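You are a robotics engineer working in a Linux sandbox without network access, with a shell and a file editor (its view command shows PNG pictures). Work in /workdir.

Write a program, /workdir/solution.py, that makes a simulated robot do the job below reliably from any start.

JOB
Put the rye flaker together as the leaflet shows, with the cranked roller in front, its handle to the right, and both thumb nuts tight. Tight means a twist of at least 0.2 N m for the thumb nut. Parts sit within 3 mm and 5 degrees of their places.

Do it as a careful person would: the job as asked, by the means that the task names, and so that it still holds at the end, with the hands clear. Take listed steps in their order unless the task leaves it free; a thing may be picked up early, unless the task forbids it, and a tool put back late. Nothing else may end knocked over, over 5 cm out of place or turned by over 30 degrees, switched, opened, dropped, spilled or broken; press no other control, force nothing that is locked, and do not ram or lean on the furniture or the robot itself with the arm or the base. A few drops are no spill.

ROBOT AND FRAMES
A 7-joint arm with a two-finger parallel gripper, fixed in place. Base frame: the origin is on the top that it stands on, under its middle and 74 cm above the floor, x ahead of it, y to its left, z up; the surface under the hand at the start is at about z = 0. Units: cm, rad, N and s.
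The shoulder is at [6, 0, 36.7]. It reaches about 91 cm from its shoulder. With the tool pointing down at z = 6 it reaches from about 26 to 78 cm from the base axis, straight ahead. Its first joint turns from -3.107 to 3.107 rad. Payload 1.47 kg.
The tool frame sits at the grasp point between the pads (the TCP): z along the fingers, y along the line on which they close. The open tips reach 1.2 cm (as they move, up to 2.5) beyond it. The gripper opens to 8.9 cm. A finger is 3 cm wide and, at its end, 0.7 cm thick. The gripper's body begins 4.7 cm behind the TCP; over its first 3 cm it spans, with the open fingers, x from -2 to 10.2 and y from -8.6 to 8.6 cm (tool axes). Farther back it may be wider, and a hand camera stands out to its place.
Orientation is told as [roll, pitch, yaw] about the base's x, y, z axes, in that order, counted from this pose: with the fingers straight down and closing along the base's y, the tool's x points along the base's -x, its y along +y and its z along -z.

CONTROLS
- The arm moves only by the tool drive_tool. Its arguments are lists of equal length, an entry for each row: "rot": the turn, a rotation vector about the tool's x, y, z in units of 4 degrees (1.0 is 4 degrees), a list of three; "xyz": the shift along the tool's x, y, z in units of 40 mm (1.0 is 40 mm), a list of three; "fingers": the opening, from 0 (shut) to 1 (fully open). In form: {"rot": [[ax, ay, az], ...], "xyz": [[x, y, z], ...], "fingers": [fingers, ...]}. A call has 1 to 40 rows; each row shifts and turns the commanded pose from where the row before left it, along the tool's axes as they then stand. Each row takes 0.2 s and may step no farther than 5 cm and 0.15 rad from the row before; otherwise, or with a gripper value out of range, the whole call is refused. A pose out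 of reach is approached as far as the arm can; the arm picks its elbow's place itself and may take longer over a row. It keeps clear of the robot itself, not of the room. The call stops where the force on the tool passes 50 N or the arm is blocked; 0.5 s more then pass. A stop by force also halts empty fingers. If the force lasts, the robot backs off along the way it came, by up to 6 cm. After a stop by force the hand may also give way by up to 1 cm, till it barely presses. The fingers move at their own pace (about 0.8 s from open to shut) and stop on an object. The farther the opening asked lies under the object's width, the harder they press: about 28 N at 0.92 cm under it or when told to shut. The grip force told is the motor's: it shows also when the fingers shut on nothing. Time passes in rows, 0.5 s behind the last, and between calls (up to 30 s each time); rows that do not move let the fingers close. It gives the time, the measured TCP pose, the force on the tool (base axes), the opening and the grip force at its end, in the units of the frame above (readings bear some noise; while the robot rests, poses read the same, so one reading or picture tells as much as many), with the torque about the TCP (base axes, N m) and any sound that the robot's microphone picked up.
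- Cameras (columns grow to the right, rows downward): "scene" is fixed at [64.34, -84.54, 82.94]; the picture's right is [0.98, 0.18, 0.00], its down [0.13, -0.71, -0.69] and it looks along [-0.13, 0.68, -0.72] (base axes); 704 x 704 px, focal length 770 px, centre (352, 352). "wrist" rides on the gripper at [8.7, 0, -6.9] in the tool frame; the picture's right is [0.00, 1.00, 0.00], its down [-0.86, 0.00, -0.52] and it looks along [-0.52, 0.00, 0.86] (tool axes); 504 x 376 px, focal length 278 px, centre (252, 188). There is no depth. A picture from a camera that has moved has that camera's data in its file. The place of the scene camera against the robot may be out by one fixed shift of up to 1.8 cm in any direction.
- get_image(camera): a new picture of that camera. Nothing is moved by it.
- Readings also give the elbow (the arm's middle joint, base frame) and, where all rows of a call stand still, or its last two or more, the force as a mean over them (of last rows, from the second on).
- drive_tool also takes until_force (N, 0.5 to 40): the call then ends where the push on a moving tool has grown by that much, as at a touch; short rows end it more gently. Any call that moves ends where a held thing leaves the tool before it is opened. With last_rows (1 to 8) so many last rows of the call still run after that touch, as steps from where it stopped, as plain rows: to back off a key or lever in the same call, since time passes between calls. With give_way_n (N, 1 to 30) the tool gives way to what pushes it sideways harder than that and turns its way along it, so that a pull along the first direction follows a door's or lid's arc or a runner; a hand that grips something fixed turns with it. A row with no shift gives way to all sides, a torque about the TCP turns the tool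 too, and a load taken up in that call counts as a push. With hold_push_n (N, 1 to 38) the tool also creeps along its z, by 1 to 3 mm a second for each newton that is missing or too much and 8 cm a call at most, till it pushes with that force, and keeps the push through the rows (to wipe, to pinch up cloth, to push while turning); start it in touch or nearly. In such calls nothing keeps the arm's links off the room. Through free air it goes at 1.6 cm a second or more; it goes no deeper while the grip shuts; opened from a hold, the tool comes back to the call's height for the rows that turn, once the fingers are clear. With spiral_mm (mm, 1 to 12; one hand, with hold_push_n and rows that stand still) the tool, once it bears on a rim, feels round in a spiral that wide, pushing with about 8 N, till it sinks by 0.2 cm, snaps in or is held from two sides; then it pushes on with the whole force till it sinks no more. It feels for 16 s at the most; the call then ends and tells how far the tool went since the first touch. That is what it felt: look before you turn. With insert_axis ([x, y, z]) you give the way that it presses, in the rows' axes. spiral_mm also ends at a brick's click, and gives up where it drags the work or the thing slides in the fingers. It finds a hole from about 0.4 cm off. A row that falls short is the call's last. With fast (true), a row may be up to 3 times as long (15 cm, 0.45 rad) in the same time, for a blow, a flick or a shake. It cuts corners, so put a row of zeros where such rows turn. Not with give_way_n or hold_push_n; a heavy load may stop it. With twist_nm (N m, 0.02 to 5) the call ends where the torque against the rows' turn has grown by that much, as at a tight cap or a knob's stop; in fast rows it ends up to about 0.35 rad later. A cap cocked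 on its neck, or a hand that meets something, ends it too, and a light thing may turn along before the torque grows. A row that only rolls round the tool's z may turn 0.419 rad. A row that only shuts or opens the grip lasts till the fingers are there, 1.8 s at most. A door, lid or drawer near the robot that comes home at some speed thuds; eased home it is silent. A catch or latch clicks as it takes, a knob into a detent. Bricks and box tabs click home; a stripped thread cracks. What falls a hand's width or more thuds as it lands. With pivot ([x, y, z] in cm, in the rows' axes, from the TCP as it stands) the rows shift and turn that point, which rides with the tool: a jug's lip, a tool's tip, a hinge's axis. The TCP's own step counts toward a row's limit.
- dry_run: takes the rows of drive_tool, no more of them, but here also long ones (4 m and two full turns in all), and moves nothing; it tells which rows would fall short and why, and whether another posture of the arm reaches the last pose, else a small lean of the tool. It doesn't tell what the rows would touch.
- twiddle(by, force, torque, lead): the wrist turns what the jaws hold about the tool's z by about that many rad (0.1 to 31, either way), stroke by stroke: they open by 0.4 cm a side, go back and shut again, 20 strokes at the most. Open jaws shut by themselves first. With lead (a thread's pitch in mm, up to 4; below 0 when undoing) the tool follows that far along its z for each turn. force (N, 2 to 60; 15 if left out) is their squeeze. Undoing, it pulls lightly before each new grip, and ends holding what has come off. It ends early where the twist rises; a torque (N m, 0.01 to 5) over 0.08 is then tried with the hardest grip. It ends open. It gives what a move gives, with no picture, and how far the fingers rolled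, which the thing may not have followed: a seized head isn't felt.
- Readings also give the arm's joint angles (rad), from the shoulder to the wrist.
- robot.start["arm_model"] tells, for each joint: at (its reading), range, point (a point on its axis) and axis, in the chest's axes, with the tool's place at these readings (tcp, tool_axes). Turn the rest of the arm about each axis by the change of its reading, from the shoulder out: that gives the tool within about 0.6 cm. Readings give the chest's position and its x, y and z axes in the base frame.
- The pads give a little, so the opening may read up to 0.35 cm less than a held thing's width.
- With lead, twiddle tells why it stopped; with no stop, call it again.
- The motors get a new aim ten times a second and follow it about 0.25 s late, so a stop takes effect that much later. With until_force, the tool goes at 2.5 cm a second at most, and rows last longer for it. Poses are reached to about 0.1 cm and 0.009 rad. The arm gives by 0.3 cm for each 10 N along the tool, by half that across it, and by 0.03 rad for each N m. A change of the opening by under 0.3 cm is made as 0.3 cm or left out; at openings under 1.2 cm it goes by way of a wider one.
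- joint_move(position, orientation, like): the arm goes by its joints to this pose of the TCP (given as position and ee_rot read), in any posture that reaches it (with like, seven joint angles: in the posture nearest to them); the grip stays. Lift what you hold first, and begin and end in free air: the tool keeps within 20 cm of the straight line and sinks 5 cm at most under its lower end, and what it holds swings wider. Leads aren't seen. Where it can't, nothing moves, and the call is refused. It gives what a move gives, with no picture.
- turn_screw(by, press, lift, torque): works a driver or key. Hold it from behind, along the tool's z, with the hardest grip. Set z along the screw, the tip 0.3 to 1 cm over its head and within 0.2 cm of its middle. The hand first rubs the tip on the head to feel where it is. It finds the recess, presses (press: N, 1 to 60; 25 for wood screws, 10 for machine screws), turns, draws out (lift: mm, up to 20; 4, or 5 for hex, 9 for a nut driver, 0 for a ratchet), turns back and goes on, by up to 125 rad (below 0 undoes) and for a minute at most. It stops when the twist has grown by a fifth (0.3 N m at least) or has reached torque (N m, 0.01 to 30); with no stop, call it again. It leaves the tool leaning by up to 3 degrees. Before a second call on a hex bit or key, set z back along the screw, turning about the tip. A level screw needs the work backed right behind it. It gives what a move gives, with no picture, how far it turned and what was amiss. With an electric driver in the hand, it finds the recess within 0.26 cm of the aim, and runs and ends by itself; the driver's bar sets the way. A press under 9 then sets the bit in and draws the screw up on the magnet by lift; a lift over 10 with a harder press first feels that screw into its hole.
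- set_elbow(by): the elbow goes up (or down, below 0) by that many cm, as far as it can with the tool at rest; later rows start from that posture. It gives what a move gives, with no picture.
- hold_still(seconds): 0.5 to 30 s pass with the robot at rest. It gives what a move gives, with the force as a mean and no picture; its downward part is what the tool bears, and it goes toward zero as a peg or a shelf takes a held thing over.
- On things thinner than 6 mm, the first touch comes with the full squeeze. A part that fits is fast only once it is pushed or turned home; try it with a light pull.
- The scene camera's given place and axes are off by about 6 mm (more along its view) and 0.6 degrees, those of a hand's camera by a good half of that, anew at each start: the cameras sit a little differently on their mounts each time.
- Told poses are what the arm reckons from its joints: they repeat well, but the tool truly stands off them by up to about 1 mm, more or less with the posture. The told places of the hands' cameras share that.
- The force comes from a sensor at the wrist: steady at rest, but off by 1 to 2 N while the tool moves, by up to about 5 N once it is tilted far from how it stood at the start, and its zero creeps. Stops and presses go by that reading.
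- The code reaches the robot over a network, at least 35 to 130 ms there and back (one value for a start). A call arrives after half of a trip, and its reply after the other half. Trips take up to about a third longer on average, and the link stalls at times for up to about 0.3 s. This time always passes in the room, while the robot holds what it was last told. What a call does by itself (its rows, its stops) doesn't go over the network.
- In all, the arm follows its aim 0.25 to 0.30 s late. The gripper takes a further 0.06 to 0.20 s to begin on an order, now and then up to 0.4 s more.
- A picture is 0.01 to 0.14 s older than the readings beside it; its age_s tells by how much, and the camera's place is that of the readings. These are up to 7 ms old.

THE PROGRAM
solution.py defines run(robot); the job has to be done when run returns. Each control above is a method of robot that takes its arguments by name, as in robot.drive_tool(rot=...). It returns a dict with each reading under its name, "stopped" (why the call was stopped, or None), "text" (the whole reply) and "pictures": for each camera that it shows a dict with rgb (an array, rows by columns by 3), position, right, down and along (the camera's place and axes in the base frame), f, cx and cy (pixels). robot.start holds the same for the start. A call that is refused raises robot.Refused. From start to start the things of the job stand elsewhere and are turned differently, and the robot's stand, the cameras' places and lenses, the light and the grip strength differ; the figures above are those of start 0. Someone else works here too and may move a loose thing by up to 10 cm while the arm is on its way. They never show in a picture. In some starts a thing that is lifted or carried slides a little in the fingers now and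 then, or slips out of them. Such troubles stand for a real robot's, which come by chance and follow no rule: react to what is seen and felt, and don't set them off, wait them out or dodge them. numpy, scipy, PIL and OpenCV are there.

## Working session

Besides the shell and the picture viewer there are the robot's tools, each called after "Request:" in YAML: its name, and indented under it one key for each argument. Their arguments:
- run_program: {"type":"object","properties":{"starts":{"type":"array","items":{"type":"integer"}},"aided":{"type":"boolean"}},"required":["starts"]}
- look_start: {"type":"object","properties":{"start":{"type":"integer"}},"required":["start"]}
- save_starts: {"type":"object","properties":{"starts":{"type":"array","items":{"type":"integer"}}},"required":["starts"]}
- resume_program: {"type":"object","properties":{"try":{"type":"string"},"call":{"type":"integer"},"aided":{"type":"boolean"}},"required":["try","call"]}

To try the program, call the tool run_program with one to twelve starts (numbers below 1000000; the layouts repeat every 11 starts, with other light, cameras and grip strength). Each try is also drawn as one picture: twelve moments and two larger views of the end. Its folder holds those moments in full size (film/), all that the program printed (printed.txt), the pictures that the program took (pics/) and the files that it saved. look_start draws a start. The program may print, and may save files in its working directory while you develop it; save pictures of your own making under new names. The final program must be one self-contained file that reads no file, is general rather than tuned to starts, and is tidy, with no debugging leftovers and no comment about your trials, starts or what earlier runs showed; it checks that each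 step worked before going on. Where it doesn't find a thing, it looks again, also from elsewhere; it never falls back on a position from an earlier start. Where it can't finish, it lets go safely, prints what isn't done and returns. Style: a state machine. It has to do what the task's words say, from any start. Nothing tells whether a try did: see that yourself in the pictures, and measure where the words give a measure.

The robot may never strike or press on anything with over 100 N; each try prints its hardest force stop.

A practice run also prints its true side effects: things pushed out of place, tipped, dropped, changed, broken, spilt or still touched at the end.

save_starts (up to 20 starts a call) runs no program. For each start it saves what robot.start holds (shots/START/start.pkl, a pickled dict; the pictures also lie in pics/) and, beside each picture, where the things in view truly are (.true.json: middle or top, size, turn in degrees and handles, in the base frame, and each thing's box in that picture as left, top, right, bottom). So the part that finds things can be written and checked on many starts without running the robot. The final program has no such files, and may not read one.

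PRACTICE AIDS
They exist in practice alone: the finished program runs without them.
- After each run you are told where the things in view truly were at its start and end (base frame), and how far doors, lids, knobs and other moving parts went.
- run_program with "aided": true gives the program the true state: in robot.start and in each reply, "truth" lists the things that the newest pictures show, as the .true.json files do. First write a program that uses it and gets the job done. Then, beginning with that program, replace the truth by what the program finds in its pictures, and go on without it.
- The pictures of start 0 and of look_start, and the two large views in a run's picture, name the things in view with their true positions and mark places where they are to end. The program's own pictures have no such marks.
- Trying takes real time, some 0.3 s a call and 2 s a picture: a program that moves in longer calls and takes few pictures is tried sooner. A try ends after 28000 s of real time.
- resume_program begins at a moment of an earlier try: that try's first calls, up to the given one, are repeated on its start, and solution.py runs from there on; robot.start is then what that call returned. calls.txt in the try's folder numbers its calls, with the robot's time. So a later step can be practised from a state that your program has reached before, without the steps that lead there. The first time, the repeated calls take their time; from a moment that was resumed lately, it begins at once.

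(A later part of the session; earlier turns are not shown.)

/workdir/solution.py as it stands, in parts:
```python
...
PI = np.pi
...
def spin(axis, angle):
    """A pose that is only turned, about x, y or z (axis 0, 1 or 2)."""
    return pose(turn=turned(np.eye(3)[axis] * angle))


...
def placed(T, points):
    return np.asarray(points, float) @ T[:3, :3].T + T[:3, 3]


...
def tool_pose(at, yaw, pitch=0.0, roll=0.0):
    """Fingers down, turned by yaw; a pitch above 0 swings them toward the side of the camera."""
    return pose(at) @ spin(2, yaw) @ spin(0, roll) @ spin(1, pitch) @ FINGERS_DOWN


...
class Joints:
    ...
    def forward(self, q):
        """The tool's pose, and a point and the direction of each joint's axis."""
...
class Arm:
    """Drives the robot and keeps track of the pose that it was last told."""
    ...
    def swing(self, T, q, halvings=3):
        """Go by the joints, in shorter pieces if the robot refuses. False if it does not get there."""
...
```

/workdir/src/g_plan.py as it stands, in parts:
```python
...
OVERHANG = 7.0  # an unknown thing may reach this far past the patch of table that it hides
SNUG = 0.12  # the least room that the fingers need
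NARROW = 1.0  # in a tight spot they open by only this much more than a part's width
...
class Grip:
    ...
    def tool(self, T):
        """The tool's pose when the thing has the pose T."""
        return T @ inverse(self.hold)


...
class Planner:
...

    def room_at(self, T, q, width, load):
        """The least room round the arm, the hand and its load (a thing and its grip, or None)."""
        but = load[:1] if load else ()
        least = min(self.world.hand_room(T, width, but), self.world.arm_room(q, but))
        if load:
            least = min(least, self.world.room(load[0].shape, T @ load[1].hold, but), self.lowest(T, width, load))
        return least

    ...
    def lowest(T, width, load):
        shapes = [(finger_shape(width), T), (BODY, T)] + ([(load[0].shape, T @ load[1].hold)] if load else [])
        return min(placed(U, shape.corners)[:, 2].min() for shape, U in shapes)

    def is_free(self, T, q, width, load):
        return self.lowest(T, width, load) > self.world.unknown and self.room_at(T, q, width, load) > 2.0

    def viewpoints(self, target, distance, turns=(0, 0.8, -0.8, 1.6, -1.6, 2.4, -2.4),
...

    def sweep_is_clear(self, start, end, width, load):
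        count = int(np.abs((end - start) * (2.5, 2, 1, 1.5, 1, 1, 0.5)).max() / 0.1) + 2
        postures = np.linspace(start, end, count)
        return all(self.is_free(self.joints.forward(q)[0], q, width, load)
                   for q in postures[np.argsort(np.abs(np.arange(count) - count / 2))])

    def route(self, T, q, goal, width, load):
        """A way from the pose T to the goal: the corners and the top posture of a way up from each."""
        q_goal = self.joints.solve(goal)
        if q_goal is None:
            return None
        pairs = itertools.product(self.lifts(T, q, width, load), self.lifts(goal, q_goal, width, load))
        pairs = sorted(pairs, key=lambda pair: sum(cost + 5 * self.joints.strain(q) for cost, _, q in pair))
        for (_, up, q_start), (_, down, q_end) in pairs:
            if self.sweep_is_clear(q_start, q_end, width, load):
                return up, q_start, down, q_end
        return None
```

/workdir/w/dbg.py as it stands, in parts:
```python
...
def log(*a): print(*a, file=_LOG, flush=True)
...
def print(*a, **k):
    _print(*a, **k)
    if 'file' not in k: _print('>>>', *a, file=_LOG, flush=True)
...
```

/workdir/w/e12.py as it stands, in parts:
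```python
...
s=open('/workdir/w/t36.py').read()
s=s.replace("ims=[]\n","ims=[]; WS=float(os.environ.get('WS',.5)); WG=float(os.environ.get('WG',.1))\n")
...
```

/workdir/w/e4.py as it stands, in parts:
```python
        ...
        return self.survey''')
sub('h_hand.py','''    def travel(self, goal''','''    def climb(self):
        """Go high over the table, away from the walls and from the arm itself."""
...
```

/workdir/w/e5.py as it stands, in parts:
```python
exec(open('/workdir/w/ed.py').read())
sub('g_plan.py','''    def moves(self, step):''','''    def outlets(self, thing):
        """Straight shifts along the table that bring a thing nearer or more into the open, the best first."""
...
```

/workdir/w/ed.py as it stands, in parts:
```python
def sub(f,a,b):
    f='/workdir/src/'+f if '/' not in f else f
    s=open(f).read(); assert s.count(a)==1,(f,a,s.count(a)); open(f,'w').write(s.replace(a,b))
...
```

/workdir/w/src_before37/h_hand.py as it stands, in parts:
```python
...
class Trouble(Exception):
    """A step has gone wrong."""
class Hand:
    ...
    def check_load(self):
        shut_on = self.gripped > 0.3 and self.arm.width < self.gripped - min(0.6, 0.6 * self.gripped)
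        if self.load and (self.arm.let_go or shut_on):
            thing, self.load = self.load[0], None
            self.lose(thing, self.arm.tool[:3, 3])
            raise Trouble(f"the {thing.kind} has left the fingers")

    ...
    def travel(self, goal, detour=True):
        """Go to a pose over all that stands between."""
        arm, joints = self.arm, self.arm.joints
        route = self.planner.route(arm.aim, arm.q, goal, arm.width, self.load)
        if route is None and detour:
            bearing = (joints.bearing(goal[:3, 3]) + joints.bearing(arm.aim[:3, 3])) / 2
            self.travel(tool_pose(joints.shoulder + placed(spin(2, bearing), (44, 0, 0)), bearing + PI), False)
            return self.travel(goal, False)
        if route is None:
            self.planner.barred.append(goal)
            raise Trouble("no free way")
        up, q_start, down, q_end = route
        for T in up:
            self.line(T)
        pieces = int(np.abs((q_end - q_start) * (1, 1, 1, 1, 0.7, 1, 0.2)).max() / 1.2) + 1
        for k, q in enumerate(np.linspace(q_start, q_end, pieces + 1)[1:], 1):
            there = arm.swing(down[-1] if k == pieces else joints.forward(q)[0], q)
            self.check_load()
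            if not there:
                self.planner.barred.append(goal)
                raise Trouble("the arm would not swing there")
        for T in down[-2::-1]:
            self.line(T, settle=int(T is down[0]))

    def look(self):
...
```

```bash
cd /workdir && cp -r src w/src_before44 && cat w/ed.py && cat > w/e13.py <<'EOF'
exec(open('/workdir/w/ed.py').read())
sub('h_hand.py','''        arm, joints = self.arm, self.arm.joints
        route = self.planner.route(arm.aim, arm.q, goal, arm.width, self.load)
        if route is None and detour:
            bearing = (joints.bearing(goal[:3, 3]) + joints.bearing(arm.aim[:3, 3])) / 2
            self.travel(tool_pose(joints.shoulder + placed(spin(2, bearing), (44, 0, 0)), bearing + PI), False)
            return self.travel(goal, False)
        if route is None:
            self.planner.barred.append(goal)
            raise Trouble("no free way")
        up, q_start, down, q_end = route
        for T in up:
            self.line(T)
        pieces = int(np.abs((q_end - q_start) * (1, 1, 1, 1, 0.7, 1, 0.2)).max() / 1.2) + 1
        for k, q in enumerate(np.linspace(q_start, q_end, pieces + 1)[1:], 1):
            there = arm.swing(down[-1] if k == pieces else joints.forward(q)[0], q)
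            self.check_load()
            if not there:
                self.planner.barred.append(goal)
                raise Trouble("the arm would not swing there")
        for T in down[-2::-1]:
            self.line(T, settle=int(T is down[0]))
''','''        arm, joints, planner = self.arm, self.arm.joints, self.planner
        for _ in range(6):
            route = planner.route(arm.aim, arm.q, goal, arm.width, self.load)
            if route is None:
                break
            up, down, q_end = route
            for T in up:
                self.line(T)
            if planner.sweep_is_clear(arm.q, q_end, arm.width, self.load, MODEL_ERROR):  # from the posture it took
                return self.swing_and_sink(down, q_end)
        if not detour:
            planner.barred.append(goal)
            raise Trouble("no free way")
        bearing = (joints.bearing(goal[:3, 3]) + joints.bearing(arm.aim[:3, 3])) / 2
        self.travel(tool_pose(joints.shoulder + placed(spin(2, bearing), (44, 0, 0)), bearing + PI), False)
        return self.travel(goal, False)

    def swing_and_sink(self, down, q_end):
        """Swing to the top of a way down, where the arm has this posture, and follow that way."""
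        arm = self.arm
        pieces = int(np.abs((q_end - arm.q) * (1, 1, 1, 1, 0.7, 1, 0.2)).max() / 1.2) + 1
        for k, q in enumerate(np.linspace(arm.q, q_end, pieces + 1)[1:], 1):
            there = arm.swing(down[-1] if k == pieces else arm.joints.forward(q)[0], q)
            self.check_load()
            if not there:
                self.planner.barred.append(down[0])
                raise Trouble("the arm would not swing there")
        for T in down[-2::-1]:
            self.line(T, settle=int(T is down[0]))
''')
sub('g_plan.py','''    def is_free(self, T, q, width, load):
        return self.lowest(T, width, load) > self.world.unknown and self.room_at(T, q, width, load) > 2.0
''','''    def is_free(self, T, q, width, load, slack=0.0):
        high = self.lowest(T, width, load) + slack > self.world.unknown
        return high and self.room_at(T, q, width, load) + slack > 2.0
''')
sub('g_plan.py','''    def sweep_is_clear(self, start, end, width, load):''','''    def sweep_is_clear(self, start, end, width, load, slack=0.0):''')
sub('g_plan.py','''q, width, load)
                   for q in postures''','''q, width, load, slack)
                   for q in postures''')
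sub('g_plan.py','''        """A way from the pose T to the goal: the corners and the top posture of a way up from each."""''',
'''        """A way from the pose T to the goal: the corners of a way up from each, and the posture over the goal."""''')
sub('g_plan.py','''                return up, q_start, down, q_end''','''                return up, down, q_end''')
sub('g_plan.py','''SNUG = 0.12''','''MODEL_ERROR = 0.6  # the arm's model may put the tool this far off its true place
SNUG = 0.12''')
EOF
python3 w/e13.py && diff -r src w/src_before44 | head -5; sed -i 's/len(r\[0\])>2 or len(r\[2\])>2: print(.bend%d,%d.%(len(r\[0\]),len(r\[2\]))/len(r[0])>2 or len(r[1])>2: print("bend%d,%d"%(len(r[0]),len(r[1]))/' w/t9.py; grep -n "bend" w/t9.py | cut -c1-160
cat > w/dbg2.py <<'EOF'
_sweep = Planner.sweep_is_clear
_last = {}
def sweep_is_clear(self, start, end, width, load, slack=0.0):
    ok = _sweep(self, start, end, width, load, slack)
    if not slack: _last['q'] = start
    else: log('    SWEEP', ok, 'dq %.2f' % np.abs(start - _last['q']).max(), 'real', start, 'planned', _last['q'], 'end', end)
    return ok
Planner.sweep_is_clear = sweep_is_clear
_line = Arm.line
def line(self, T, speed=16.0, settle=0):
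    q0, a0 = self.q, self.aim
    ok = _line(self, T, speed, settle)
    if not ok: log('    SHORT from', q0, a0[:3, 3], 'to', T[:3, 3], T[:3, 2], 'now', self.q, self.tool[:3, 3], self.reading['text'][:400].replace('\n', ' | '))
    return ok
Arm.line = line
EOF
python3 build.py w/dbg.py w/dbg2.py && python3 -c "import ast;ast.parse(open('solution.py').read())"
```

```text
def sub(f,a,b):
    f='/workdir/src/'+f if '/' not in f else f
    s=open(f).read(); assert s.count(a)==1,(f,a,s.count(a)); open(f,'w').write(s.replace(a,b))
def cut(f,a,b,new):
    f='/workdir/src/'+f if '/' not in f else f
    s=open(f).read(); i=s.index(a); j=s.index(b,i) if b else len(s); open(f,'w').write(s[:i]+new+s[j:])
diff -r src/g_plan.py w/src_before44/g_plan.py
9d8
< MODEL_ERROR = 0.6  # the arm's model may put the tool this far off its true place
392,394c391,392
<     def is_free(self, T, q, width, load, slack=0.0):
20:    elif len(r[0])>2 or len(r[1])>2: print("bend%d,%d"%(len(r[0]),len(r[1])),end=' ')
```

Request:
run_program:
  starts: [72,74,77,78]

```text
start 72: the program ran to its end; ended at 1031 s after 519 calls; force stops 0; side effects: none; picture: runs/044_start72/film.png
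truly, at the start (base frame, cm): flaker frame middle [38.0, -32.8, 6.9], turned -175.0 degrees; enamel catcher middle [70.1, -37.6, 1.7], turned 58.0 degrees; bronze bearing middle [33.1, -16.2, 1.5], turned -1.0 degrees; black keeper middle [32.0, -7.0, 1.3], turned 139.0 degrees; green panel middle [52.5, -32.6, 3.3], turned 180.0 degrees; bronze bearing middle [72.4, -25.7, 1.5], turned -123.0 degrees; black keeper middle [33.2, -47.5, 1.3], turned 114.0 degrees; green panel middle [52.5, -38.1, 3.3], turned 180.0 degrees; cranked roller middle [10.2, -35.6, 5.4], turned -170.0 degrees; plain roller middle [14.5, -42.7, 7.8], turned -170.0 degrees; top plate middle [14.1, -19.4, 1.1], turned 33.0 degrees; copper hopper middle [-3.8, -35.6, 3.6], turned -178.0 degrees; thumb nut middle [28.1, -19.0, 0.8], turned 79.0 degrees; thumb nut middle [24.8, -31.6, 0.8], turned -77.0 degrees; roller rest middle [13.8, -38.9, 4.0], turned -170.0 degrees
truly, at the end (base frame, cm): flaker frame middle [38.0, -32.8, 6.9], turned -175.0 degrees; enamel catcher middle [38.1, -34.1, 3.1], turned -175.0 degrees; bronze bearing middle [42.6, -34.7, 7.5], turned -175.0 degrees; green panel middle [37.7, -30.1, 8.8], turned 5.0 degrees; black keeper middle [42.5, -34.7, 10.3], turned -175.0 degrees; cranked roller middle [34.9, -33.4, 6.1], turned -175.0 degrees; plain roller middle [38.4, -37.1, 8.5], turned -175.0 degrees; top plate middle [38.2, -35.1, 12.7], turned -175.0 degrees; copper hopper middle [38.2, -35.1, 16.0], turned 5.0 degrees; thumb nut middle [42.2, -29.6, 13.2], turned 111.0 degrees; panel holder middle [52.5, -35.3, 1.1], turned -180.0 degrees; leaflet middle [38.7, -61.1, 13.3], turned -180.0 degrees; roller rest middle [13.8, -38.8, 4.0], turned -170.0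 degrees
the flaker is together

start 74: the program ran to its end; ended at 173 s after 72 calls; force stops 0; side effects: none; picture: runs/044_start74/film.png
truly, at the start (base frame, cm): flaker frame middle [42.3, -33.3, 6.9], turned -165.0 degrees; enamel catcher middle [75.0, -45.5, 1.7], turned 161.0 degrees; bronze bearing middle [50.7, -12.0, 1.5], turned -128.0 degrees; black keeper middle [67.0, -30.2, 1.3], turned 125.0 degrees; green panel middle [60.4, -37.7, 3.3], turned -169.0 degrees; bronze bearing middle [61.6, -22.8, 1.5], turned -59.0 degrees; black keeper middle [56.0, -1.6, 1.3], turned 78.0 degrees; green panel middle [61.4, -43.1, 3.3], turned -169.0 degrees; cranked roller middle [15.2, -36.7, 5.4], turned -164.0 degrees; plain roller middle [20.2, -43.3, 7.8], turned -164.0 degrees; top plate middle [16.4, -17.3, 1.1], turned -108.0 degrees; copper hopper middle [-2.3, -36.4, 3.6], turned -50.0 degrees; thumb nut middle [24.5, -28.5, 0.8], turned 173.0 degrees; thumb nut middle [30.0, -37.9, 0.8], turned -158.0 degrees; panel holder middle [60.9, -40.4, 1.1], turned -169.0 degrees
truly, at the end (base frame, cm): flaker frame middle [42.3, -33.3, 6.9], turned -165.0 degrees; enamel catcher middle [74.2, -52.8, 1.7], turned 160.0 degrees; black keeper middle [67.0, -30.2, 1.3], turned 125.0 degrees; green panel middle [60.4, -37.7, 3.3], turned -169.0 degrees; black keeper middle [56.0, -1.6, 1.3], turned 78.0 degrees; cranked roller middle [15.2, -36.7, 5.4], turned -164.0 degrees; plain roller middle [20.2, -43.3, 7.8], turned -164.0 degrees; top plate middle [16.4, -17.3, 1.1], turned -108.0 degrees; copper hopper middle [-2.3, -36.4, 3.6], turned -50.0 degrees; thumb nut middle [24.5, -28.5, 0.8], turned 173.0 degrees;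 thumb nut middle [30.0, -37.9, 0.8], turned -158.0 degrees; panel holder middle [60.9, -40.4, 1.1], turned -169.0 degrees; cereal bowl middle [96.0, -60.5, 3.4], turned 180.0 degrees; leaflet middle [37.6, -59.3, 13.3], turned 178.0 degrees
trouble: the catcher is no longer before the fingers
no way to bring the catcher to its seat
not done: catcher, bearing, bearing, cranked roller, plain roller, keeper, keeper, panel, panel, plate, nut, nut, hopper

start 77: the program ran to its end; ended at 977 s after 486 calls; force stops 0; side effects: none; picture: runs/044_start77/film.png
truly, at the start (base frame, cm): flaker frame middle [47.2, -15.1, 6.9], turned -49.0 degrees; enamel catcher middle [20.9, -5.9, 1.7], turned -131.0 degrees; bronze bearing middle [38.3, -6.5, 1.5], turned 151.0 degrees; black keeper middle [36.5, 22.7, 1.3], turned -60.0 degrees; green panel middle [43.8, 0.8, 3.3], turned -43.0 degrees; bronze bearing middle [55.8, 4.8, 1.5], turned 35.0 degrees; black keeper middle [46.9, 12.9, 1.3], turned -124.0 degrees; green panel middle [47.6, 4.9, 3.3], turned -43.0 degrees; cranked roller middle [70.9, -22.4, 5.4], turned -43.0 degrees; plain roller middle [74.0, -14.8, 7.8], turned -43.0 degrees; top plate middle [61.9, -38.9, 1.1], turned 44.0 degrees; copper hopper middle [76.5, -44.4, 3.6], turned -41.0 degrees; thumb nut middle [50.2, -29.2, 0.8], turned -90.0 degrees; thumb nut middle [60.1, -24.7, 0.8], turned -52.0 degrees; panel holder middle [45.7, 2.9, 1.1], turned -43.0 degrees; leaflet middle [71.3, 7.7, 13.3], turned -45.0 degrees
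truly, at the end (base frame, cm): flaker frame middle [47.2, -15.1, 6.9], turned -49.0 degrees; enamel catcher middle [48.1, -14.3, 3.1], turned -49.0 degrees; bronze bearing middle [51.8, -16.9, 7.5], turned -49.0 degrees; black keeper middle [51.8, -16.9, 10.3], turned 131.0 degrees; cranked roller middle [49.3, -17.1, 6.1], turned -50.0 degrees; plain roller middle [50.5, -12.3, 8.5], turned -49.0 degrees; top plate middle [48.9, -13.6, 12.7], turned -49.0 degrees; copper hopper middle [48.9, -13.6, 16.0], turned 131.0 degrees; thumb nut middle [42.1, -13.5, 13.2], turned -153.0 degrees; thumb nut middle [55.7, -13.6, 13.2], turned -116.0 degrees; panel holder middle [45.7, 2.9, 1.1], turned -43.0 degrees; roller rest middle [71.3, -17.6, 4.0], turned -43.0 degrees; leaflet middle [71.3, 7.7, 13.3], turned -45.0 degrees
the flaker is together

start 78: the program ran to its end; ended at 364 s after 170 calls; force stops 0; side effects: none; picture: runs/044_start78/film.png
truly, at the start (base frame, cm): flaker frame middle [46.4, -15.0, 6.9], turned 87.0 degrees; enamel catcher middle [81.6, -23.8, 1.7], turned 49.0 degrees; bronze bearing middle [64.4, -5.8, 1.5], turned -8.0 degrees; black keeper middle [52.9, -37.6, 1.3], turned -85.0 degrees; green panel middle [59.5, -25.4, 3.3], turned -180.0 degrees; bronze bearing middle [74.1, -7.5, 1.5], turned 2.0 degrees; black keeper middle [49.6, -1.4, 1.3], turned 121.0 degrees; green panel middle [59.5, -30.9, 3.3], turned -180.0 degrees; cranked roller middle [19.9, -27.6, 5.4], turned 173.0 degrees; plain roller middle [21.8, -35.6, 7.8], turned 173.0 degrees; top plate middle [23.7, -5.8, 1.1], turned -54.0 degrees; copper hopper middle [1.8, -25.0, 3.6], turned -24.0 degrees; thumb nut middle [40.6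, -31.0, 0.8], turned 97.0 degrees; thumb nut middle [31.0, -17.6, 0.8], turned -21.0 degrees; roller rest middle [22.3, -31.8, 4.0], turned 173.0 degrees; leaflet middle [42.1, -51.2, 13.3], turned 180.0 degrees
truly, at the end (base frame, cm): flaker frame middle [46.4, -15.0, 6.9], turned 87.0 degrees; enamel catcher middle [52.1, -15.3, 3.1], turned 87.0 degrees; bronze bearing middle [64.4, -5.8, 1.5], turned -8.0 degrees; black keeper middle [52.9, -37.6, 1.3], turned -85.0 degrees; green panel middle [59.5, -25.4, 3.3], turned -180.0 degrees; bronze bearing middle [74.1, -7.5, 1.5], turned 2.0 degrees; black keeper middle [49.6, -1.4, 1.3], turned 121.0 degrees; green panel middle [59.5, -30.9, 3.3], turned -180.0 degrees; cranked roller middle [19.9, -27.6, 5.4], turned 173.0 degrees; top plate middle [23.7, -5.8, 1.1], turned -54.0 degrees; copper hopper middle [1.8, -25.0, 3.6], turned -24.0 degrees; thumb nut middle [31.0, -17.6, 0.8], turned -21.0 degrees; panel holder middle [59.5, -28.2, 1.1], turned -180.0 degrees; leaflet middle [42.1, -51.2, 13.3], turned 180.0 degrees
trouble: the fingers met something before the catcher
trouble: the fingers met something before the catcher
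trouble: the fingers met something before the catcher
trouble: the fingers met something before the catcher
trouble: the fingers met something before the catcher
trouble: the fingers met something before the catcher
trouble: the fingers met something before the catcher
trouble: the fingers met something before the catcher
trouble: the fingers met something before the catcher
trouble: the fingers met something before the catcher
trouble: the fingers met something before the catcher
trouble: the fingers met something before the catcher
trouble: the fingers met something before the catcher
not done: catcher, bearing, bearing, cranked roller, plain roller, keeper, keeper, panel, panel, plate, nut, nut, hopper
```

```bash
cd /workdir && grep -n "SWEEP" runs/044_start*/log.txt | awk '{print $3}' | sort | uniq -c; grep -h "SWEEP" runs/044_start*/log.txt | awk '{print $4}' | sort -n | awk '{a[NR]=$1} END{print a[int(NR*.5)],a[int(NR*.9)],a[int(NR*.97)],a[NR]}'; grep "SWEEP False\|SHORT" runs/044_start*/log.txt | cut -c1-330; echo; sed -n '/== plan catcher/,$p' runs/044_start78/log.txt | grep -v "SWEEP\|  fit " | cut -c1-200 | sed -n 1,110p
```

```text
    149 True
0.00 0.05 0.17 0.37

== plan catcher None
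   cpu 6.9
    grip tilt 20 w 5.6 cost 1.45 park True at [ 80.84 -23.11   0.02]
== reach catcher catcher
52 drive 1  t 127.5 [ 61.44 -27.3   21.69] F [-0.1 -0.4  0.4] w 7.6 0.0 q   
53 joint 0  t 130.3 [ 77.33 -20.03  11.81] F [-0.9 -0.2  0.3] w 7.6 0.2 q [-0.2  1.  -0.1  1.2 -0.2  0.6 -2.5]  
54 drive 2  t 131.3 [ 77.24 -20.08   9.85] F [-1.  -0.4  0.3] w 7.6 0.0 q   
55 picture 15
    among catcher 0.71 [ 80.88 -23.17   0.  ] up 1.00
    measure catcher True [ 0.02 -0.04  0.  ] 0.0 
== take catcher catcher
56 drive 1  t 133.1 [ 77.79 -20.46   8.45] F [-1.  -0.2  0.2] w 7.6 0.1 q   
57 drive 3 {'until_force': 5.0} t 134.3 [ 78.2  -20.71   7.04] F [-1.  -0.4  0.5] w 7.6 0.1 q   
58 picture 16
59 drive 9 {'until_force': 5.0} t 136.9 [ 79.11 -21.69   3.16] F [-0.8 -0.4  0.5] w 7.6 0.0 q   
60 drive 1  t 138.3 [ 79.12 -21.69   3.23] F [-0.8 -0.7  0.3] w 5.6 28.4 q   
61 drive 2  t 139.3 [ 79.12 -21.69   3.23] F [-1.2 -0.6  0.2] w 5.6 28.1 q   
62 picture 17
63 drive 3  t 140.8 [ 79.14 -21.68   5.44] F [-0.9 -0.6 -0.9] w 5.6 28.2 q   
== park catcher catcher
64 drive 4  t 147.7 [ 79.1  -21.67  13.44] F [-0.9 -0.2 -1.1] w 5.6 27.8 q   
65 joint 0  t 150.1 [ 55.8  -39.49  28.86] F [-0.7  0.2 -0.9] w 5.6 28.0 q [-0.6  0.5 -0.   1.6 -0.1  1.  -1.3]  
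66 joint 0  t 152.5 [ 28.74 -37.61  36.73] F [-0.1 -0.1 -1.1] w 5.6 28.3 q [-0.9 -0.1 -0.1  2.1 -0.   1.2  0. ]  
67 joint 0  t 155.2 [ -2.71 -43.62  12.22] F [ 0.8  1.  -1.6] w 5.6 27.9 q [-1.4  0.3 -0.2  2.4 -0.6  0.5 -1.2]  
68 drive 3  t 156.4 [ -2.73 -43.68   8.19] F [ 0.3  1.2 -1.5] w 5.6 27.8 q   
69 drive 3  t 157.7 [ -2.72 -43.68   8.21] F [ 0.3  1.1 -1.2] w 5.6 28.3 q   
70 picture 18
    hold  
71 drive 4  t 160.3 [ -2.62 -43.67   5.37] F [ 0.4  1.1 -1.5] w 5.6 27.8 q   
72 drive 7 {'until_force': 4.0} t 162.5 [ -2.72 -43.8    3.23] F [ 0.2  1.2 -0.5] w 5.6 27.7 q  stopped in row 7: the force on the tool changed by as much as was asked; the commanded pos 
73 drive 1  t 163.5 [ -2.64 -43.66   3.24] F [ 0.6  1.4 -0.4] w 6.53 0.0 q   
74 drive 1  t 164.3 [ -2.64 -43.66   3.24] F [ 0.4  1.3 -0.3] w 6.53 0.1 q   
75 drive 7  t 166.4 [ -2.65 -43.73  10.24] F [ 0.4  1.  -0.3] w 6.53 0.1 q   
   cpu 7.1
== plan catcher catcher
   cpu 3.8
    grip tilt 0 w 5.6 cost 0.18 park False at [ -5.03 -43.91   0.  ]
== reach catcher catcher
76 drive 1  t 171.5 [ -2.66 -43.73  10.23] F [ 0.5  1.  -0.4] w 7.64 0.1 q   
77 drive 1  t 172.6 [ -2.67 -43.66  12.23] F [ 0.4  1.3 -0.4] w 7.64 0.1 q   
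78 joint 0  t 176.1 [ -8.84 -44.23  11.8 ] F [-0.1  0.2  0.2] w 7.64 0.1 q [-1.9  0.4  0.   2.3 -0.   0.5  1.2]  
79 drive 2  t 177.1 [ -8.82 -44.2    9.82] F [-0.2  0.2  0.1] w 7.64 0.1 q   
80 picture 19
    measure catcher True [ 0.17  0.02 -0.  ] 0.1 
== take catcher catcher
81 drive 1  t 178.4 [ -8.59 -44.28   8.4 ] F [0.1 0.1 0.3] w 7.64 0.1 q   
82 drive 3 {'until_force': 5.0} t 179.6 [ -8.57 -44.35   6.87] F [-0.1  0.   0.4] w 7.64 0.0 q   
83 picture 20
84 drive 9 {'until_force': 5.0} t 182.2 [ -8.6  -44.19   2.93] F [-0.4  0.2  0.4] w 7.64 0.1 q   
85 drive 1  t 183.5 [ -8.61 -44.2    2.96] F [-0.6 -0.4  0.3] w 5.6 27.9 q   
86 drive 2  t 184.5 [ -8.61 -44.2    2.96] F [-0.3 -0.2  0.7] w 5.6 27.9 q   
87 picture 21
88 drive 3  t 185.9 [ -8.58 -44.25   5.03] F [-0.4  0.  -1. ] w 5.6 27.8 q   
== carry catcher catcher
89 drive 11  t 190.0 [ -8.53 -44.18  26.98] F [-0.4  0.2 -1. ] w 5.6 27.2 q   
90 joint 0  t 191.8 [ 29.99 -45.57  24.36] F [-0.5  0.1 -0.8] w 5.6 28.2 q [-1.   0.2 -0.1  2.   0.   0.9  0.5]  
91 joint 0  t 193.5 [ 59.71 -15.63  20.8 ] F [-0.7  0.3 -1. ] w 5.6 28.3 q [-0.3  0.4 -0.   1.8  0.   0.9 -0.2]  
92 drive 3  t 194.8 [ 59.75 -15.71  17.81] F [-0.2  0.1 -0.7] w 5.6 28.3 q   
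== align catcher catcher
93 drive 3  t 196.0 [ 59.75 -15.71  17.77] F [-0.1  0.  -0.7] w 5.6 27.8 q   
94 picture 22
    hold  
    frame True [ 44.05 -14.84   0.02] 86.66 
95 drive 13  t 200.2 [ 59.68 -15.8    6.71] F [-0.3  0.2 -0.7] w 5.6 27.6 q   
96 picture 23
    hold  
    frame True [ 44.05 -14.84   0.02] 86.66 
97 drive 3  t 202.3 [ 59.74 -15.75   6.3 ] F [-0.4  0.2 -0.8] w 5.6 27.4 q   
== slide catcher catcher
98 drive 7 {'until_force': 4.0} t 204.3 [ 59.69 -15.83   4.38] F [-0.4  0.1 -0.9] w 5.6 27.7 q  stopped in row 7: the force on the tool changed by as much as was asked; the commanded pos 
99 drive 1  t 205.2 [ 59.77 -15.77   4.47] F [-0.4  0.3 -0.8] w 5.6 27.3 q   
100 drive 15 {'until_force': 4.0} t 208.8 [ 53.8  -15.41   4.53] F [-0.4  0.1  0. ] w 5.6 27.3 q   
101 drive 1  t 209.8 [ 53.8  -15.41   4.52] F [-0.2  0.2  0.2] w 6.53 0.0 q   
102 drive 1  t 210.7 [ 53.8  -15.41   4.53] F [-0.3  0.2  0.2] w 6.53 0.1 q   
103 drive 7  t 212.7 [ 53.75 -15.4   11.55] F [-0.3  0.2  0.3] w 6.53 0.0 q   
== push catcher catcher
104 drive 1  t 214.5 [ 53.74 -15.4   11.53] F [-0.3  0.1  0.2] w 2.83 0.1 q   
105 drive 1  t 215.8 [ 53.75 -15.39  13.53] F [-0.5  0.1  0.3] w 2.83 0.0 q   
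106 joint 0  t 220.1 [ 58.41 -15.68  11.47] F [0.2 1.1 0. ] w 2.83 0.0 q [-0.1  0.8 -0.2  1.5  0.1  1.2  2.9]  
107 drive 12 {'until_force': 5.0} t 223.1 [ 58.51 -15.71   6.86] F [0.8 1.  0.3] w 2.83 0.1 q  stopped in row 12: the force on the tool changed by as much as was asked; the commanded po 
>>> trouble: the fingers met something before the catcher
== recover catcher catcher
108 drive 1  t 224.3 [ 58.37 -15.65   6.85] F [ 0.3  1.  -0.1] w 6.53 0.0 q   
109 drive 15 {'until_force': 10.0} t 227.9 [ 60.67 -15.78  13.59] F [ 0.3  1.2 -0.3] w 6.53 0.1 q   
== plan catcher catcher
    grip tilt 0 w 5.6 cost 0.18 park False at [ 50.04 -15.19   1.32]
== push catcher catcher
110 drive 1  t 229.7 [ 60.65 -15.77  13.54] F [ 0.3  1.2 -0.4] w 2.83 0.1 q   
111 joint 0  t 231.1 [ 58.41 -15.67  11.49] F [0.5 0.7 0. ] w 2.83 0.1 q [-0.1  0.8 -0.2  1.5  0.1  1.2  2.9]  
112 drive 12 {'until_force': 5.0} t 234.1 [ 58.48 -15.73   6.84] F [0.5 1.2 1.8] w 2.83 0.1 q  stopped in row 12: the force on the tool changed by as much as was asked; the commanded po 
>>> trouble: the fingers met something before the catcher
== recover catcher catcher
113 drive 1  t 235.3 [ 58.35 -15.68   6.83] F [0.3 0.8 0. ] w 6.53 0.1 q   
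114 drive 15 {'until_force': 10.0} t 239.0 [ 60.63 -15.83  13.48] F [ 0.5  0.9 -0.4] w 6.53 0.1 q   
== plan catcher catcher
    grip tilt 0 w 5.6 cost 0.18 park False at [ 50.04 -15.19   1.32]
== push catcher catcher
115 drive 1  t 240.7 [ 60.64 -15.84  13.46] F [ 0.3  0.8 -0.2] w 2.83 0.0 q   
116 joint 0  t 242.2 [ 58.36 -15.65  11.43] F [ 0.1  1.1 -0.2] w 2.83 0.2 q [-0.1  0.8 -0.2  1.5  0.1  1.2  2.9]  
117 drive 12 {'until_force': 5.0} t 245.2 [ 58.44 -15.71   6.87] F [0.3 1.  0.3] w 2.83 0.3 q  stopped in row 12: the force on the tool changed by as much as was asked; the commanded po 
>>> trouble: the fingers met something before the catcher
== recover catcher catcher
118 drive 1  t 246.6 [ 58.42 -15.66   6.79] F [ 0.2  1.1 -0.1] w 6.53 0.0 q   
119 drive 15 {'until_force': 10.0} t 250.3 [ 60.69 -15.8   13.49] F [ 0.1  1.2 -0.4] w 6.53 0.1 q   
== plan catcher catcher
    grip tilt 0 w 5.6 cost 0.18 park False at [ 50.04 -15.19   1.32]
== push catcher catcher
120 drive 1  t 251.7 [ 60.68 -15.79  13.46] F [ 0.1  1.2 -0.7] w 2.83 0.1 q   
121 joint 0  t 253.2 [ 58.39 -15.58  11.41] F [ 0.   1.1 -0.3] w 2.83 0.1 q [-0.1  0.8 -0.2  1.5  0.1  1.2  2.9]  
122 drive 12 {'until_force': 5.0} t 256.1 [ 58.5  -15.68   6.82] F [0.5 1.6 1.3] w 2.83 0.0 q  stopped in row 12: the force on the tool changed by as much as was asked; the commanded po 
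```

View /workdir/runs/044_start78/film.png

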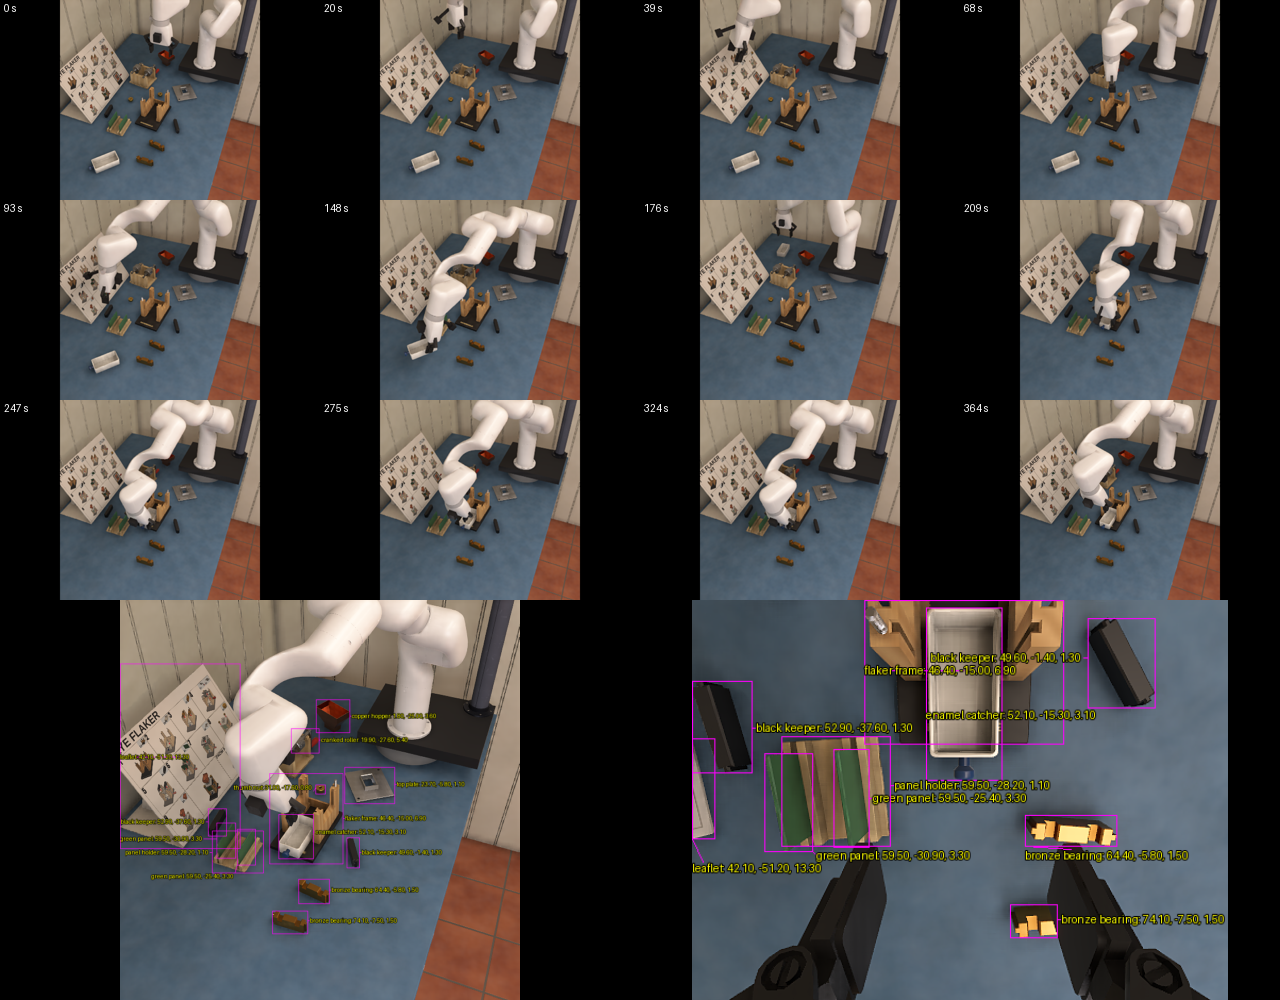

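```bash
cd /workdir && cat w/show.py; cat src/i_eyes.py
```

```text
exec(open('/workdir/w/L.py').read())
# show.py run idx[,idx..] [k] [raw]
sh=load(sys.argv[1]+'/'); ims=[]
k=float(sys.argv[3]) if len(sys.argv)>3 else 1.5
for i in map(int,sys.argv[2].split(',')):
    p=sh[i]; v=View(p,p['mount'] if p['cam']=='wrist' else None)
    tool=v.told@inverse(HAND_CAMERA); v.blockers=[(finger_shape(p['width']),tool)] if p['cam']=='wrist' else []
    items=[(SHAPES[a],T) for a,T in p['things']]
    if p['held']:
        H=tool@p['held'][1]; c=[j for j,(a,T) in enumerate(p['things']) if a==p['held'][0]]
        j=p.get('held_index',c[0]); items[j]=(items[j][0],H)
    im=cv2.resize(np.ascontiguousarray(v.rgb[:,:,::-1]),None,fx=k,fy=k,interpolation=cv2.INTER_CUBIC)
    if 'raw' not in sys.argv:
      for shape,T in items:
        P,_=visible_edges(shape,T,v,[o for o in items if o[1] is not T])
        for a in (v.project(placed(T,P))+.5)*k-.5: cv2.circle(im,(int(a[0]*8),int(a[1]*8)),6,(255,0,255),-1,cv2.LINE_AA,3)
    cv2.putText(im,'%d: %s'%(i,p['tag']),(3,14),0,.5,(0,255,255)); ims.append(im)
n=2 if k>1.1 else 3
while len(ims)%n and len(ims)>n: ims.append(ims[0]*0)
cv2.imwrite('/workdir/w/a.png',np.vstack([np.hstack(ims[i:i+n]) for i in range(0,len(ims),n)]))


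# ---------------------------------------------------------------- finding and measuring

# Rings of pictures round the arm: radius, spacing and offset. The later ones fill the gaps of the first.
SCANS = (((30, 0.7, 0.0), (66, 0.42, 0.0)), ((48, 0.6, 0.3), (80, 0.35, 0.2)), ((20, 0.8, 0.4), (58, 0.4, 0.1)))
SLANTS = (0.1, 0.3, 0.5, 0.7, 0.9)  # pitches of the hand for a look from the side
SEARCH_ORDER = ("plate", "catcher", "hopper", "cranked roller", "plain roller", "bearing", "panel", "keeper", "nut")


class Eyes:
    """Keeps the world up to date from the hand camera's pictures."""

    def __init__(self, hand):
        self.hand, self.world = hand, hand.world
        self.views = []  # the pictures taken since something was last moved
        self.scans = itertools.cycle(SCANS)

    def scan(self):
        """Take pictures of the whole table from high up."""
        hand, world = self.hand, self.world
        targets = [tuple(placed(spin(2, a), (radius, 0, 0)) + world.joints.shoulder * (1, 1, 0))
                   for radius, spacing, first in next(self.scans) for a in np.arange(first - 2.8, 2.8, spacing)]
        while on_table := [target for target in targets if world.inside_rim(target) > 2]:
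            target = min(on_table, key=lambda at: np.linalg.norm(at - hand.arm.tool[:3, 3]))
            targets.remove(target)
            for view in hand.look_at(np.array(target), 46.0):
                self.views.append(view)
                world.add_table(view)

    def look_round(self, at, distance, turns):
        for turn in turns:
            self.views += self.hand.look_at(at, distance, turns=(turn, turn - 0.5, turn + 0.5), pitches=SLANTS)

    def spot_leaflet(self):
        """Its foot covers a wide patch of the table, whose top shows before it and to both sides."""
        world, tried, starts = self.world, [], []
        under = [(x, y, 0) for x in np.linspace(-18, 18, 9) for y in (3, 7, 11)]
        beside = [(x, -2, 0) for x in np.linspace(-20, 20, 11)] + [(s * 23, y, 0) for s in SIDES for y in (0, 4, 8)]
        cells = world.cells()
        cells = cells[(np.abs(world.covered(cells) - 1) < 0.8) & (np.linalg.norm(cells, axis=1) > 25)]
        for yaw in np.arange(0, 2 * PI, 0.07):
            foot, around = (cells[:, None] + placed(spin(2, yaw), points) for points in (under, beside))
            hidden = (world.covered(foot) > 1.5) & (world.inside_rim(foot) > 0)
            merit = hidden.mean(1) * (world.covered(around) < 1.5).mean(1)
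            tried += [(merit[k], yaw, *cells[k, :2]) for k in np.argsort(merit)[-3:]]
        for _, yaw, x, y in sorted(tried, reverse=True):
            T = upright(x, y, yaw)
            if len(starts) < 8 and all(gap(T, U)[0] > 3 or gap(T, U)[1] > 0.15 for U in starts):
                starts.append(T)
        T, _ = self.fit_leaflet(starts)
        T, score = self.fit_leaflet([T @ pose((x, y, 0)) for x in (0, -4, 4) for y in (0, -2.5)])
        if score > DOUBTFUL:
            world.things.append(Thing("leaflet", T))
            world.square_walls()

    def fit_leaflet(self, starts):
        """The best fit of its lower edges from these poses on; the score counts both edges and colour."""
        shape, outlines = SHAPES["leaflet"], [view.silhouette for view in self.views]
        fits = [fit(shape, fit(shape, T, outlines, slack=5.0)[0], outlines, slack=2.0) for T in starts]
        return best_of((T, np.sqrt(edges * coloured("leaflet", T, self.views, ()))) for T, edges in fits)

    def calibrate(self, frame, views):
        """Fit the camera's mount to pictures of the frame from all sides. False if they don't agree."""
        mount = self.hand.mount
        for start in sorted(itertools.product((0, -0.6, 0.6), repeat=3), key=np.linalg.norm):
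            mount[:], T = pose(start), frame.T
            for slack in (0.9, 0.6, 0.3):
                T, score = fit(frame.shape, T, views, slack=slack, calibrate=True)
            if score > 0.7:
                frame.T = T
                return True
        mount[:] = np.eye(4)
        return False

    def search(self, kind, cells, ways, views, but=()):
        return Search(kind, views, self.world.shapes(but)).among(cells, ways)

    def spot(self, kind, cells):
        """Add an upright thing to the world if the pictures show one; a doubtful one is seen from closer."""
        T, score = self.search(kind, cells, [np.eye(4)], self.views)
        if DOUBTFUL < score < 0.68:
            middle = placed(T, SHAPES[kind].middle)
            self.look_round(middle, 30.0, (-0.9, 0.9))
            T, score = self.search(kind, self.world.cells(middle, 4.0), [np.eye(4)], self.views)
        if score > LIKELY:
            self.world.things.append(Thing(kind, same_way(kind, T, T, self.views, self.world.shapes())))
        return score > LIKELY

    def spot_fallen(self, kind, cells):
        """The same for a part that may lie in any way, on the table or on other things."""
        world, shape, tried = self.world, SHAPES[kind], []
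        T, score = self.search(kind, cells, lies(kind), self.views)
        on_table = [placed(T, shape.middle)] if score > DOUBTFUL else []
        for at in itertools.chain(on_table, Hunt(kind, self.views, world.things).places(cells)):
            if all(np.linalg.norm(at - other) > shape.radius for other in tried):
                tried.append(at)
                self.look_round(at, 30.0, (-0.9, 0.9))
                if thing := self.make_out(kind, at):
                    world.things.append(thing)
                    return True
        return False

    def make_out(self, kind, at):
        """The fallen part that the nearest pictures show at this place, or None."""
        views = sorted(self.views, key=lambda view: np.linalg.norm(view.eye - at) + 99 * ~view.sees(at[None])[0])[:5]
        shape, others = SHAPES[kind], self.world.shapes()
        flat, score = self.search(kind, self.world.cells(at, 4.0), lies(kind), views)
        free, merit = Hunt(kind, views, self.world.things).near(at)
        rival = max(evidence(shape, flat, views, others), 0) if score > LIKELY else 0
        propped = merit > LIKELY and evidence(shape, free, views, others) > 1.2 * rival + 20
        if not propped and score < LIKELY:
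            return None
        T = free if propped else flat
        thing = Thing(kind, same_way(kind, T, rim_up(T, views) if kind == "catcher" else T, views, others))
        thing.fallen, thing.propped = True, propped
        return thing

    def spot_riders(self, carrier, fallen):
        """Which of its parts a carrier holds in which slot; one that has fallen may only seem to be there."""
        world = self.world
        search = Search(carrier.kind, self.views, world.shapes([carrier]))
        T, score = search.likeliest([search.settle(carrier.T, 1.0), search.near(carrier.at, np.eye(4))])
        if score > LIKELY:
            world.move(carrier, closest_turn(carrier.kind, T, carrier.T))
        for kind in CARRIED[carrier.kind][0]:
            others, shifts = world.shapes(), (0, -1, 1, -2, 2, -3, 3) if kind == "panel" else (0,)
            slots = [slot @ pose((x, 0, 0)) for slot in world.free_slots(carrier) for x in shifts]
            slots = [T for T in slots if kind in world.missing() and marked(kind, T, self.views, others)]
            if slots:
                T, score = best_of(fit_in_slot(SHAPES[kind], T, self.views, others) for T in slots)
                if score > (LIKELY if kind in fallen else 0.35) and coloured(kind, T, self.views, others) > 0.4:
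                    world.things.append(Thing(kind, T, carrier))

    def spot_parts(self, cells, fallen):
        """Find the missing parts; `fallen` names the kinds that may lie in any way."""
        world = self.world
        for kind, (kinds, _) in CARRIED.items():
            if set(kinds) & set(world.missing()) and (world.one(kind) or self.spot(kind, cells)):
                self.spot_riders(world.one(kind), fallen)
        for kind in SEARCH_ORDER:
            if kind in fallen or kind not in CARRIER:
                while kind in world.missing() and (self.spot_fallen if kind in fallen else self.spot)(kind, cells):
                    pass

    def measure(self, thing, view):
        """Bring a thing's pose up to date; False if it is not there."""
        world = self.world
        if thing.carrier:
            if not self.measure(thing.carrier, view):
                return False
            thing.T, score = fit_in_slot(thing.shape, thing.T, [view], world.shapes([thing]))
            return score > 0.4 and coloured(thing.kind, thing.T, [view], world.shapes([thing])) > 0.3
        if thing.propped:
            thing.T, _ = fit(thing.shape, thing.T, [view], world.shapes([thing]), 0.4, IN_SEAT, pose(thing.middle))
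            return likeness(thing.kind, thing.T, [view], world.shapes([thing])) > DOUBTFUL
        if thing.kind == "frame" and self.measure_frame(view):
            return True
        search = Search(thing.kind, [view], world.shapes([thing]))
        ways = lies(thing.kind) if thing.fallen else [np.eye(4)]
        middle = thing.middle * (1, 1, 0)
        T, score = search.likeliest([search.settle(thing.T, 0.5)] + [search.near(middle, lie) for lie in ways])
        if score < SURE:
            T, score = best_of([(T, score), self.search(thing.kind, world.cells(middle, 13.0), ways, [view], [thing])])
        found = score > LIKELY
        if not found:  # the search is blind where other things stand behind this one
            T, _ = fit(thing.shape, thing.T, [view], search.others, 0.5)
            found = likeness(thing.kind, T, [view], search.others) > SURE
        if found:
            world.move(thing, same_way(thing.kind, T, thing.T, [view], search.others))
        return found

    def measure_frame(self, view):
        """Refine the frame's pose if the picture shows enough of it; False if it is not there."""
        frame = self.world.one("frame")
        others = self.world.shapes([frame])
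        shown = len(visible_edges(frame.shape, frame.T, view, others)[0])
        T, score = fit(frame.shape, frame.T, [view], others, 0.35)
        if shown < 250:
            return shown < 60 or score > 0.3
        if score > 0.45:
            self.world.move(frame, T)
        return score > 0.45

    def still_there(self, thing, view):
        T, score = fit(thing.shape, thing.T, [view], self.world.shapes([thing]), 0.4, IN_SEAT)
        return score > 0.35 and gap(T, thing.T)[0] < 0.5

    def notice_changes(self, view, but):
        """Follow the other things that have been moved out of this picture's places. True if there are any."""
        world, changed = self.world, False
        for thing in [thing for thing in world.things if thing not in but and not thing.carrier]:
            if view.sees(thing.middle[None])[0] and thing.kind != "leaflet":
                search = Search(thing.kind, [view], world.shapes([thing, *world.riders(thing)]))
                if search.has_gone(thing.T) and not self.still_there(thing, view):
                    changed = True
                    if not self.measure(thing, view) and thing.kind != "frame":
                        self.hand.lose(thing, thing.middle)
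        return changed

    def in_seat(self, thing, step, views):
        """Whether a part sits in its seat; if not, it gets the pose in which it is seen, or is lost."""
        frame, others = self.world.one("frame"), self.world.shapes([thing])
        out = -frame.T[:3, 1] if step.kind == "catcher" else UP
        seat = closest_turn(thing.kind, frame.T @ pose(step.seat), thing.T)
        fits = [fit(thing.shape, shifted(seat, far * out), views, others, 0.3, IN_SEAT) for far in (0, 0.6, 1.2, 2, 3)]
        T, score = best_of([(fits[0][0], fits[0][1] + 0.08)] + fits[1:])
        T = same_way(thing.kind, T, seat, views, others)
        far, angle = gap(T, seat)
        if score < 0.4:
            self.hand.lose(thing, seat[:3, 3])
            return False
        swings = thing.kind in ("cranked roller", "plain roller", "nut")
        seated = far < 0.35 and (angle < 0.07 or swings)
        thing.T = seat if seated else T
        return seated
```

```bash
cd /workdir && sed -n '/== take catcher/,$p' runs/044_start78/log.txt | grep "fit \|picture" | head -30; ls runs/044_start78/film; grep -n "catcher" src/c_parts.py
```

```text
58 picture 16
    fit catcher score 0.74 d [-0.05  0.03  0.02] r [0.13 0.03 0.14]
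62 picture 17
    fit catcher score 0.75 d [-0.04  0.    0.01] r [-0.01  0.05 -0.04]
70 picture 18
    fit None score 0.60 d [ 0. -0. -0.] r [0.   0.03 0.04]
    fit None score 0.60 d [ 0. -0. -0.] r [-0.02  0.05  0.04]
    fit None score 0.60 d [ 0. -0. -0.] r [0.   0.05 0.03]
    fit None score 0.60 d [ 0. -0. -0.] r [-0.02  0.07  0.04]
80 picture 19
83 picture 20
    fit catcher score 0.73 d [-0.02 -0.08  0.02] r [-0.4   0.21 -0.05]
87 picture 21
    fit catcher score 0.68 d [ 0.13 -0.03 -0.18] r [-0.02 -0.04  0.12]
94 picture 22
    fit None score 0.64 d [ 0.01 -0.   -0.02] r [ 0.05 -0.06 -0.02]
    fit None score 0.64 d [ 0.03 -0.01 -0.05] r [ 0.07 -0.07  0.02]
    fit None score 0.64 d [ 0.01 -0.   -0.02] r [ 0.04 -0.04 -0.01]
    fit None score 0.64 d [ 0.03 -0.01 -0.05] r [ 0.07 -0.07  0.03]
    fit frame score 0.85 d [-0.03  0.16 -0.  ] r [0.   0.   0.17]
96 picture 23
    fit None score 0.63 d [ 0.01 -0.   -0.02] r [ 0.04 -0.09 -0.04]
    fit None score 0.63 d [ 0.01 -0.   -0.03] r [ 0.05 -0.12 -0.02]
    fit None score 0.63 d [ 0.   -0.   -0.01] r [ 0.04 -0.06 -0.03]
    fit None score 0.63 d [ 0.01 -0.   -0.02] r [ 0.05 -0.09 -0.01]
    fit frame score 0.00 d [0. 0. 0.] r [0. 0. 0.]
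00_0s.png
01_20s.png
02_39s.png
03_68s.png
04_93s.png
05_148s.png
06_176s.png
07_209s.png
08_247s.png
09_275s.png
10_324s.png
11_364s.png
31:def catcher_shape():
92:    "catcher": catcher_shape(),
107:COLOURS = {"frame": "wood", "rest": "wood", "holder": "wood", "leaflet": "pale", "catcher": "pale",
112:MARKS = {"catcher": ("blue", (0, -7.0, 1.8)), "cranked roller": ("red", (9.4, 0, -5.85))}
115:TURNS = dict.fromkeys(SHAPES, 2) | {"frame": 1, "leaflet": 1, "catcher": 1, "cranked roller": 1, "nut": 12}
124:TIPPED = {"catcher": [(0, -90, 1), (1, 90, 2), (1, -90, 2), (1, 180, 2)],
173:STEPS = ([Step("catcher", (0, 0, FLOOR), 1.2)]
190:    "catcher": [Pinch(ALONG_X, (0, y, 1.7), 5.6, 0.7, cost=0.1 * abs(y + 2)) for y in (-3.8, -2, 0, 2, 3.8)]
```

```bash
cd /workdir && python3 w/show.py 044_start78 20,21,22,23 1.3 && python3 -c "
import cv2,numpy as np
ims=[cv2.imread('runs/044_start78/film/%s.png'%n) for n in ('07_209s','08_247s','11_364s')]
print(ims[0].shape)
ims=[cv2.resize(i[300:560,150:450],None,fx=1.6,fy=1.6,interpolation=cv2.INTER_CUBIC) for i in ims]
cv2.imwrite('w/b.png',np.hstack(ims))"; sed -n 8,42p src/c_parts.py
```

```text
(400, 640, 3)
STUD = np.array([4.5, 5.1])
THREAD_START = 0.56  # how high over its seat a nut meets the thread
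NUT_PITCH = 0.8  # mm
TIGHT, MOST_TWIST = 0.22, 0.32  # N m


def frame_shape():
    solids = [box(6.0, (-11.5, 7.0), (0, FLOOR)), box(3.6, (5.5, 6.0), (FLOOR, 3.95))]
    posts = (SILL, POST_TOP)
    for a in SIDES:
        rail = [(a * 2.87, -5.1), (a * 3.3, -6.0), (a * 3.6, -6.0), (a * 3.6, 5.5), (a * 2.87, 5.5)]
        solids += [box((a * 3.6, a * 5.2), 6.0, (FLOOR, SILL)),
                   loft([p + (FLOOR,) for p in rail], [p + (2.45,) for p in rail]),
                   rod((*(a * STUD), POST_TOP), (*(a * STUD), STUD_TOP), 0.24)]
        for b in SIDES:
            solids += [box((a * 3.6, a * 4.05), (b * 3.6, b * 4.0), posts),
                       box((a * 4.75, a * 5.2), (b * 3.6, b * 4.0), posts),
                       box((a * 4.0, a * 5.2), (b * 4.0, b * 6.0), posts),
                       box((a * 3.6, a * 4.0), (b * 4.0, b * 4.75), posts),
                       box((a * 3.6, a * 4.0), (b * 5.25, b * 6.0), posts)]
    return Shape(solids)


def catcher_shape():
    """Its edges are rounded: only its foot, its knob and the outline of its rim show sharply."""
    sides = [((s * 2.69, -4.9), (s * 2.69, 4.9)) for s in SIDES] + [((-2.2, s * 5.39), (2.2, s * 5.39)) for s in SIDES]
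    soft = [rod((*a, 3.29), (*b, 3.29), 0.11) for a, b in sides] + walls((2.78, 5.48), (2.6, 5.3), (0.3, 3.29))
    foot = Solid(box(2.69, 5.39, (0, 0.3)).corners, [np.array([(*a, 0), (*b, 0)]) for a, b in sides])
    knob = [rod((0, -5.5, 1.8), (0, -6.5, 1.8), 0.47), rod((0, -6.5, 1.8), (0, -7.45, 1.8), 0.87)]
    return Shape([Solid(solid.corners, tube=solid.tube) for solid in soft] + [foot] + knob)


def tongues(height):
    return [box(0.3, (s * 3.55, s * 3.95), (0, height)) for s in SIDES]
```

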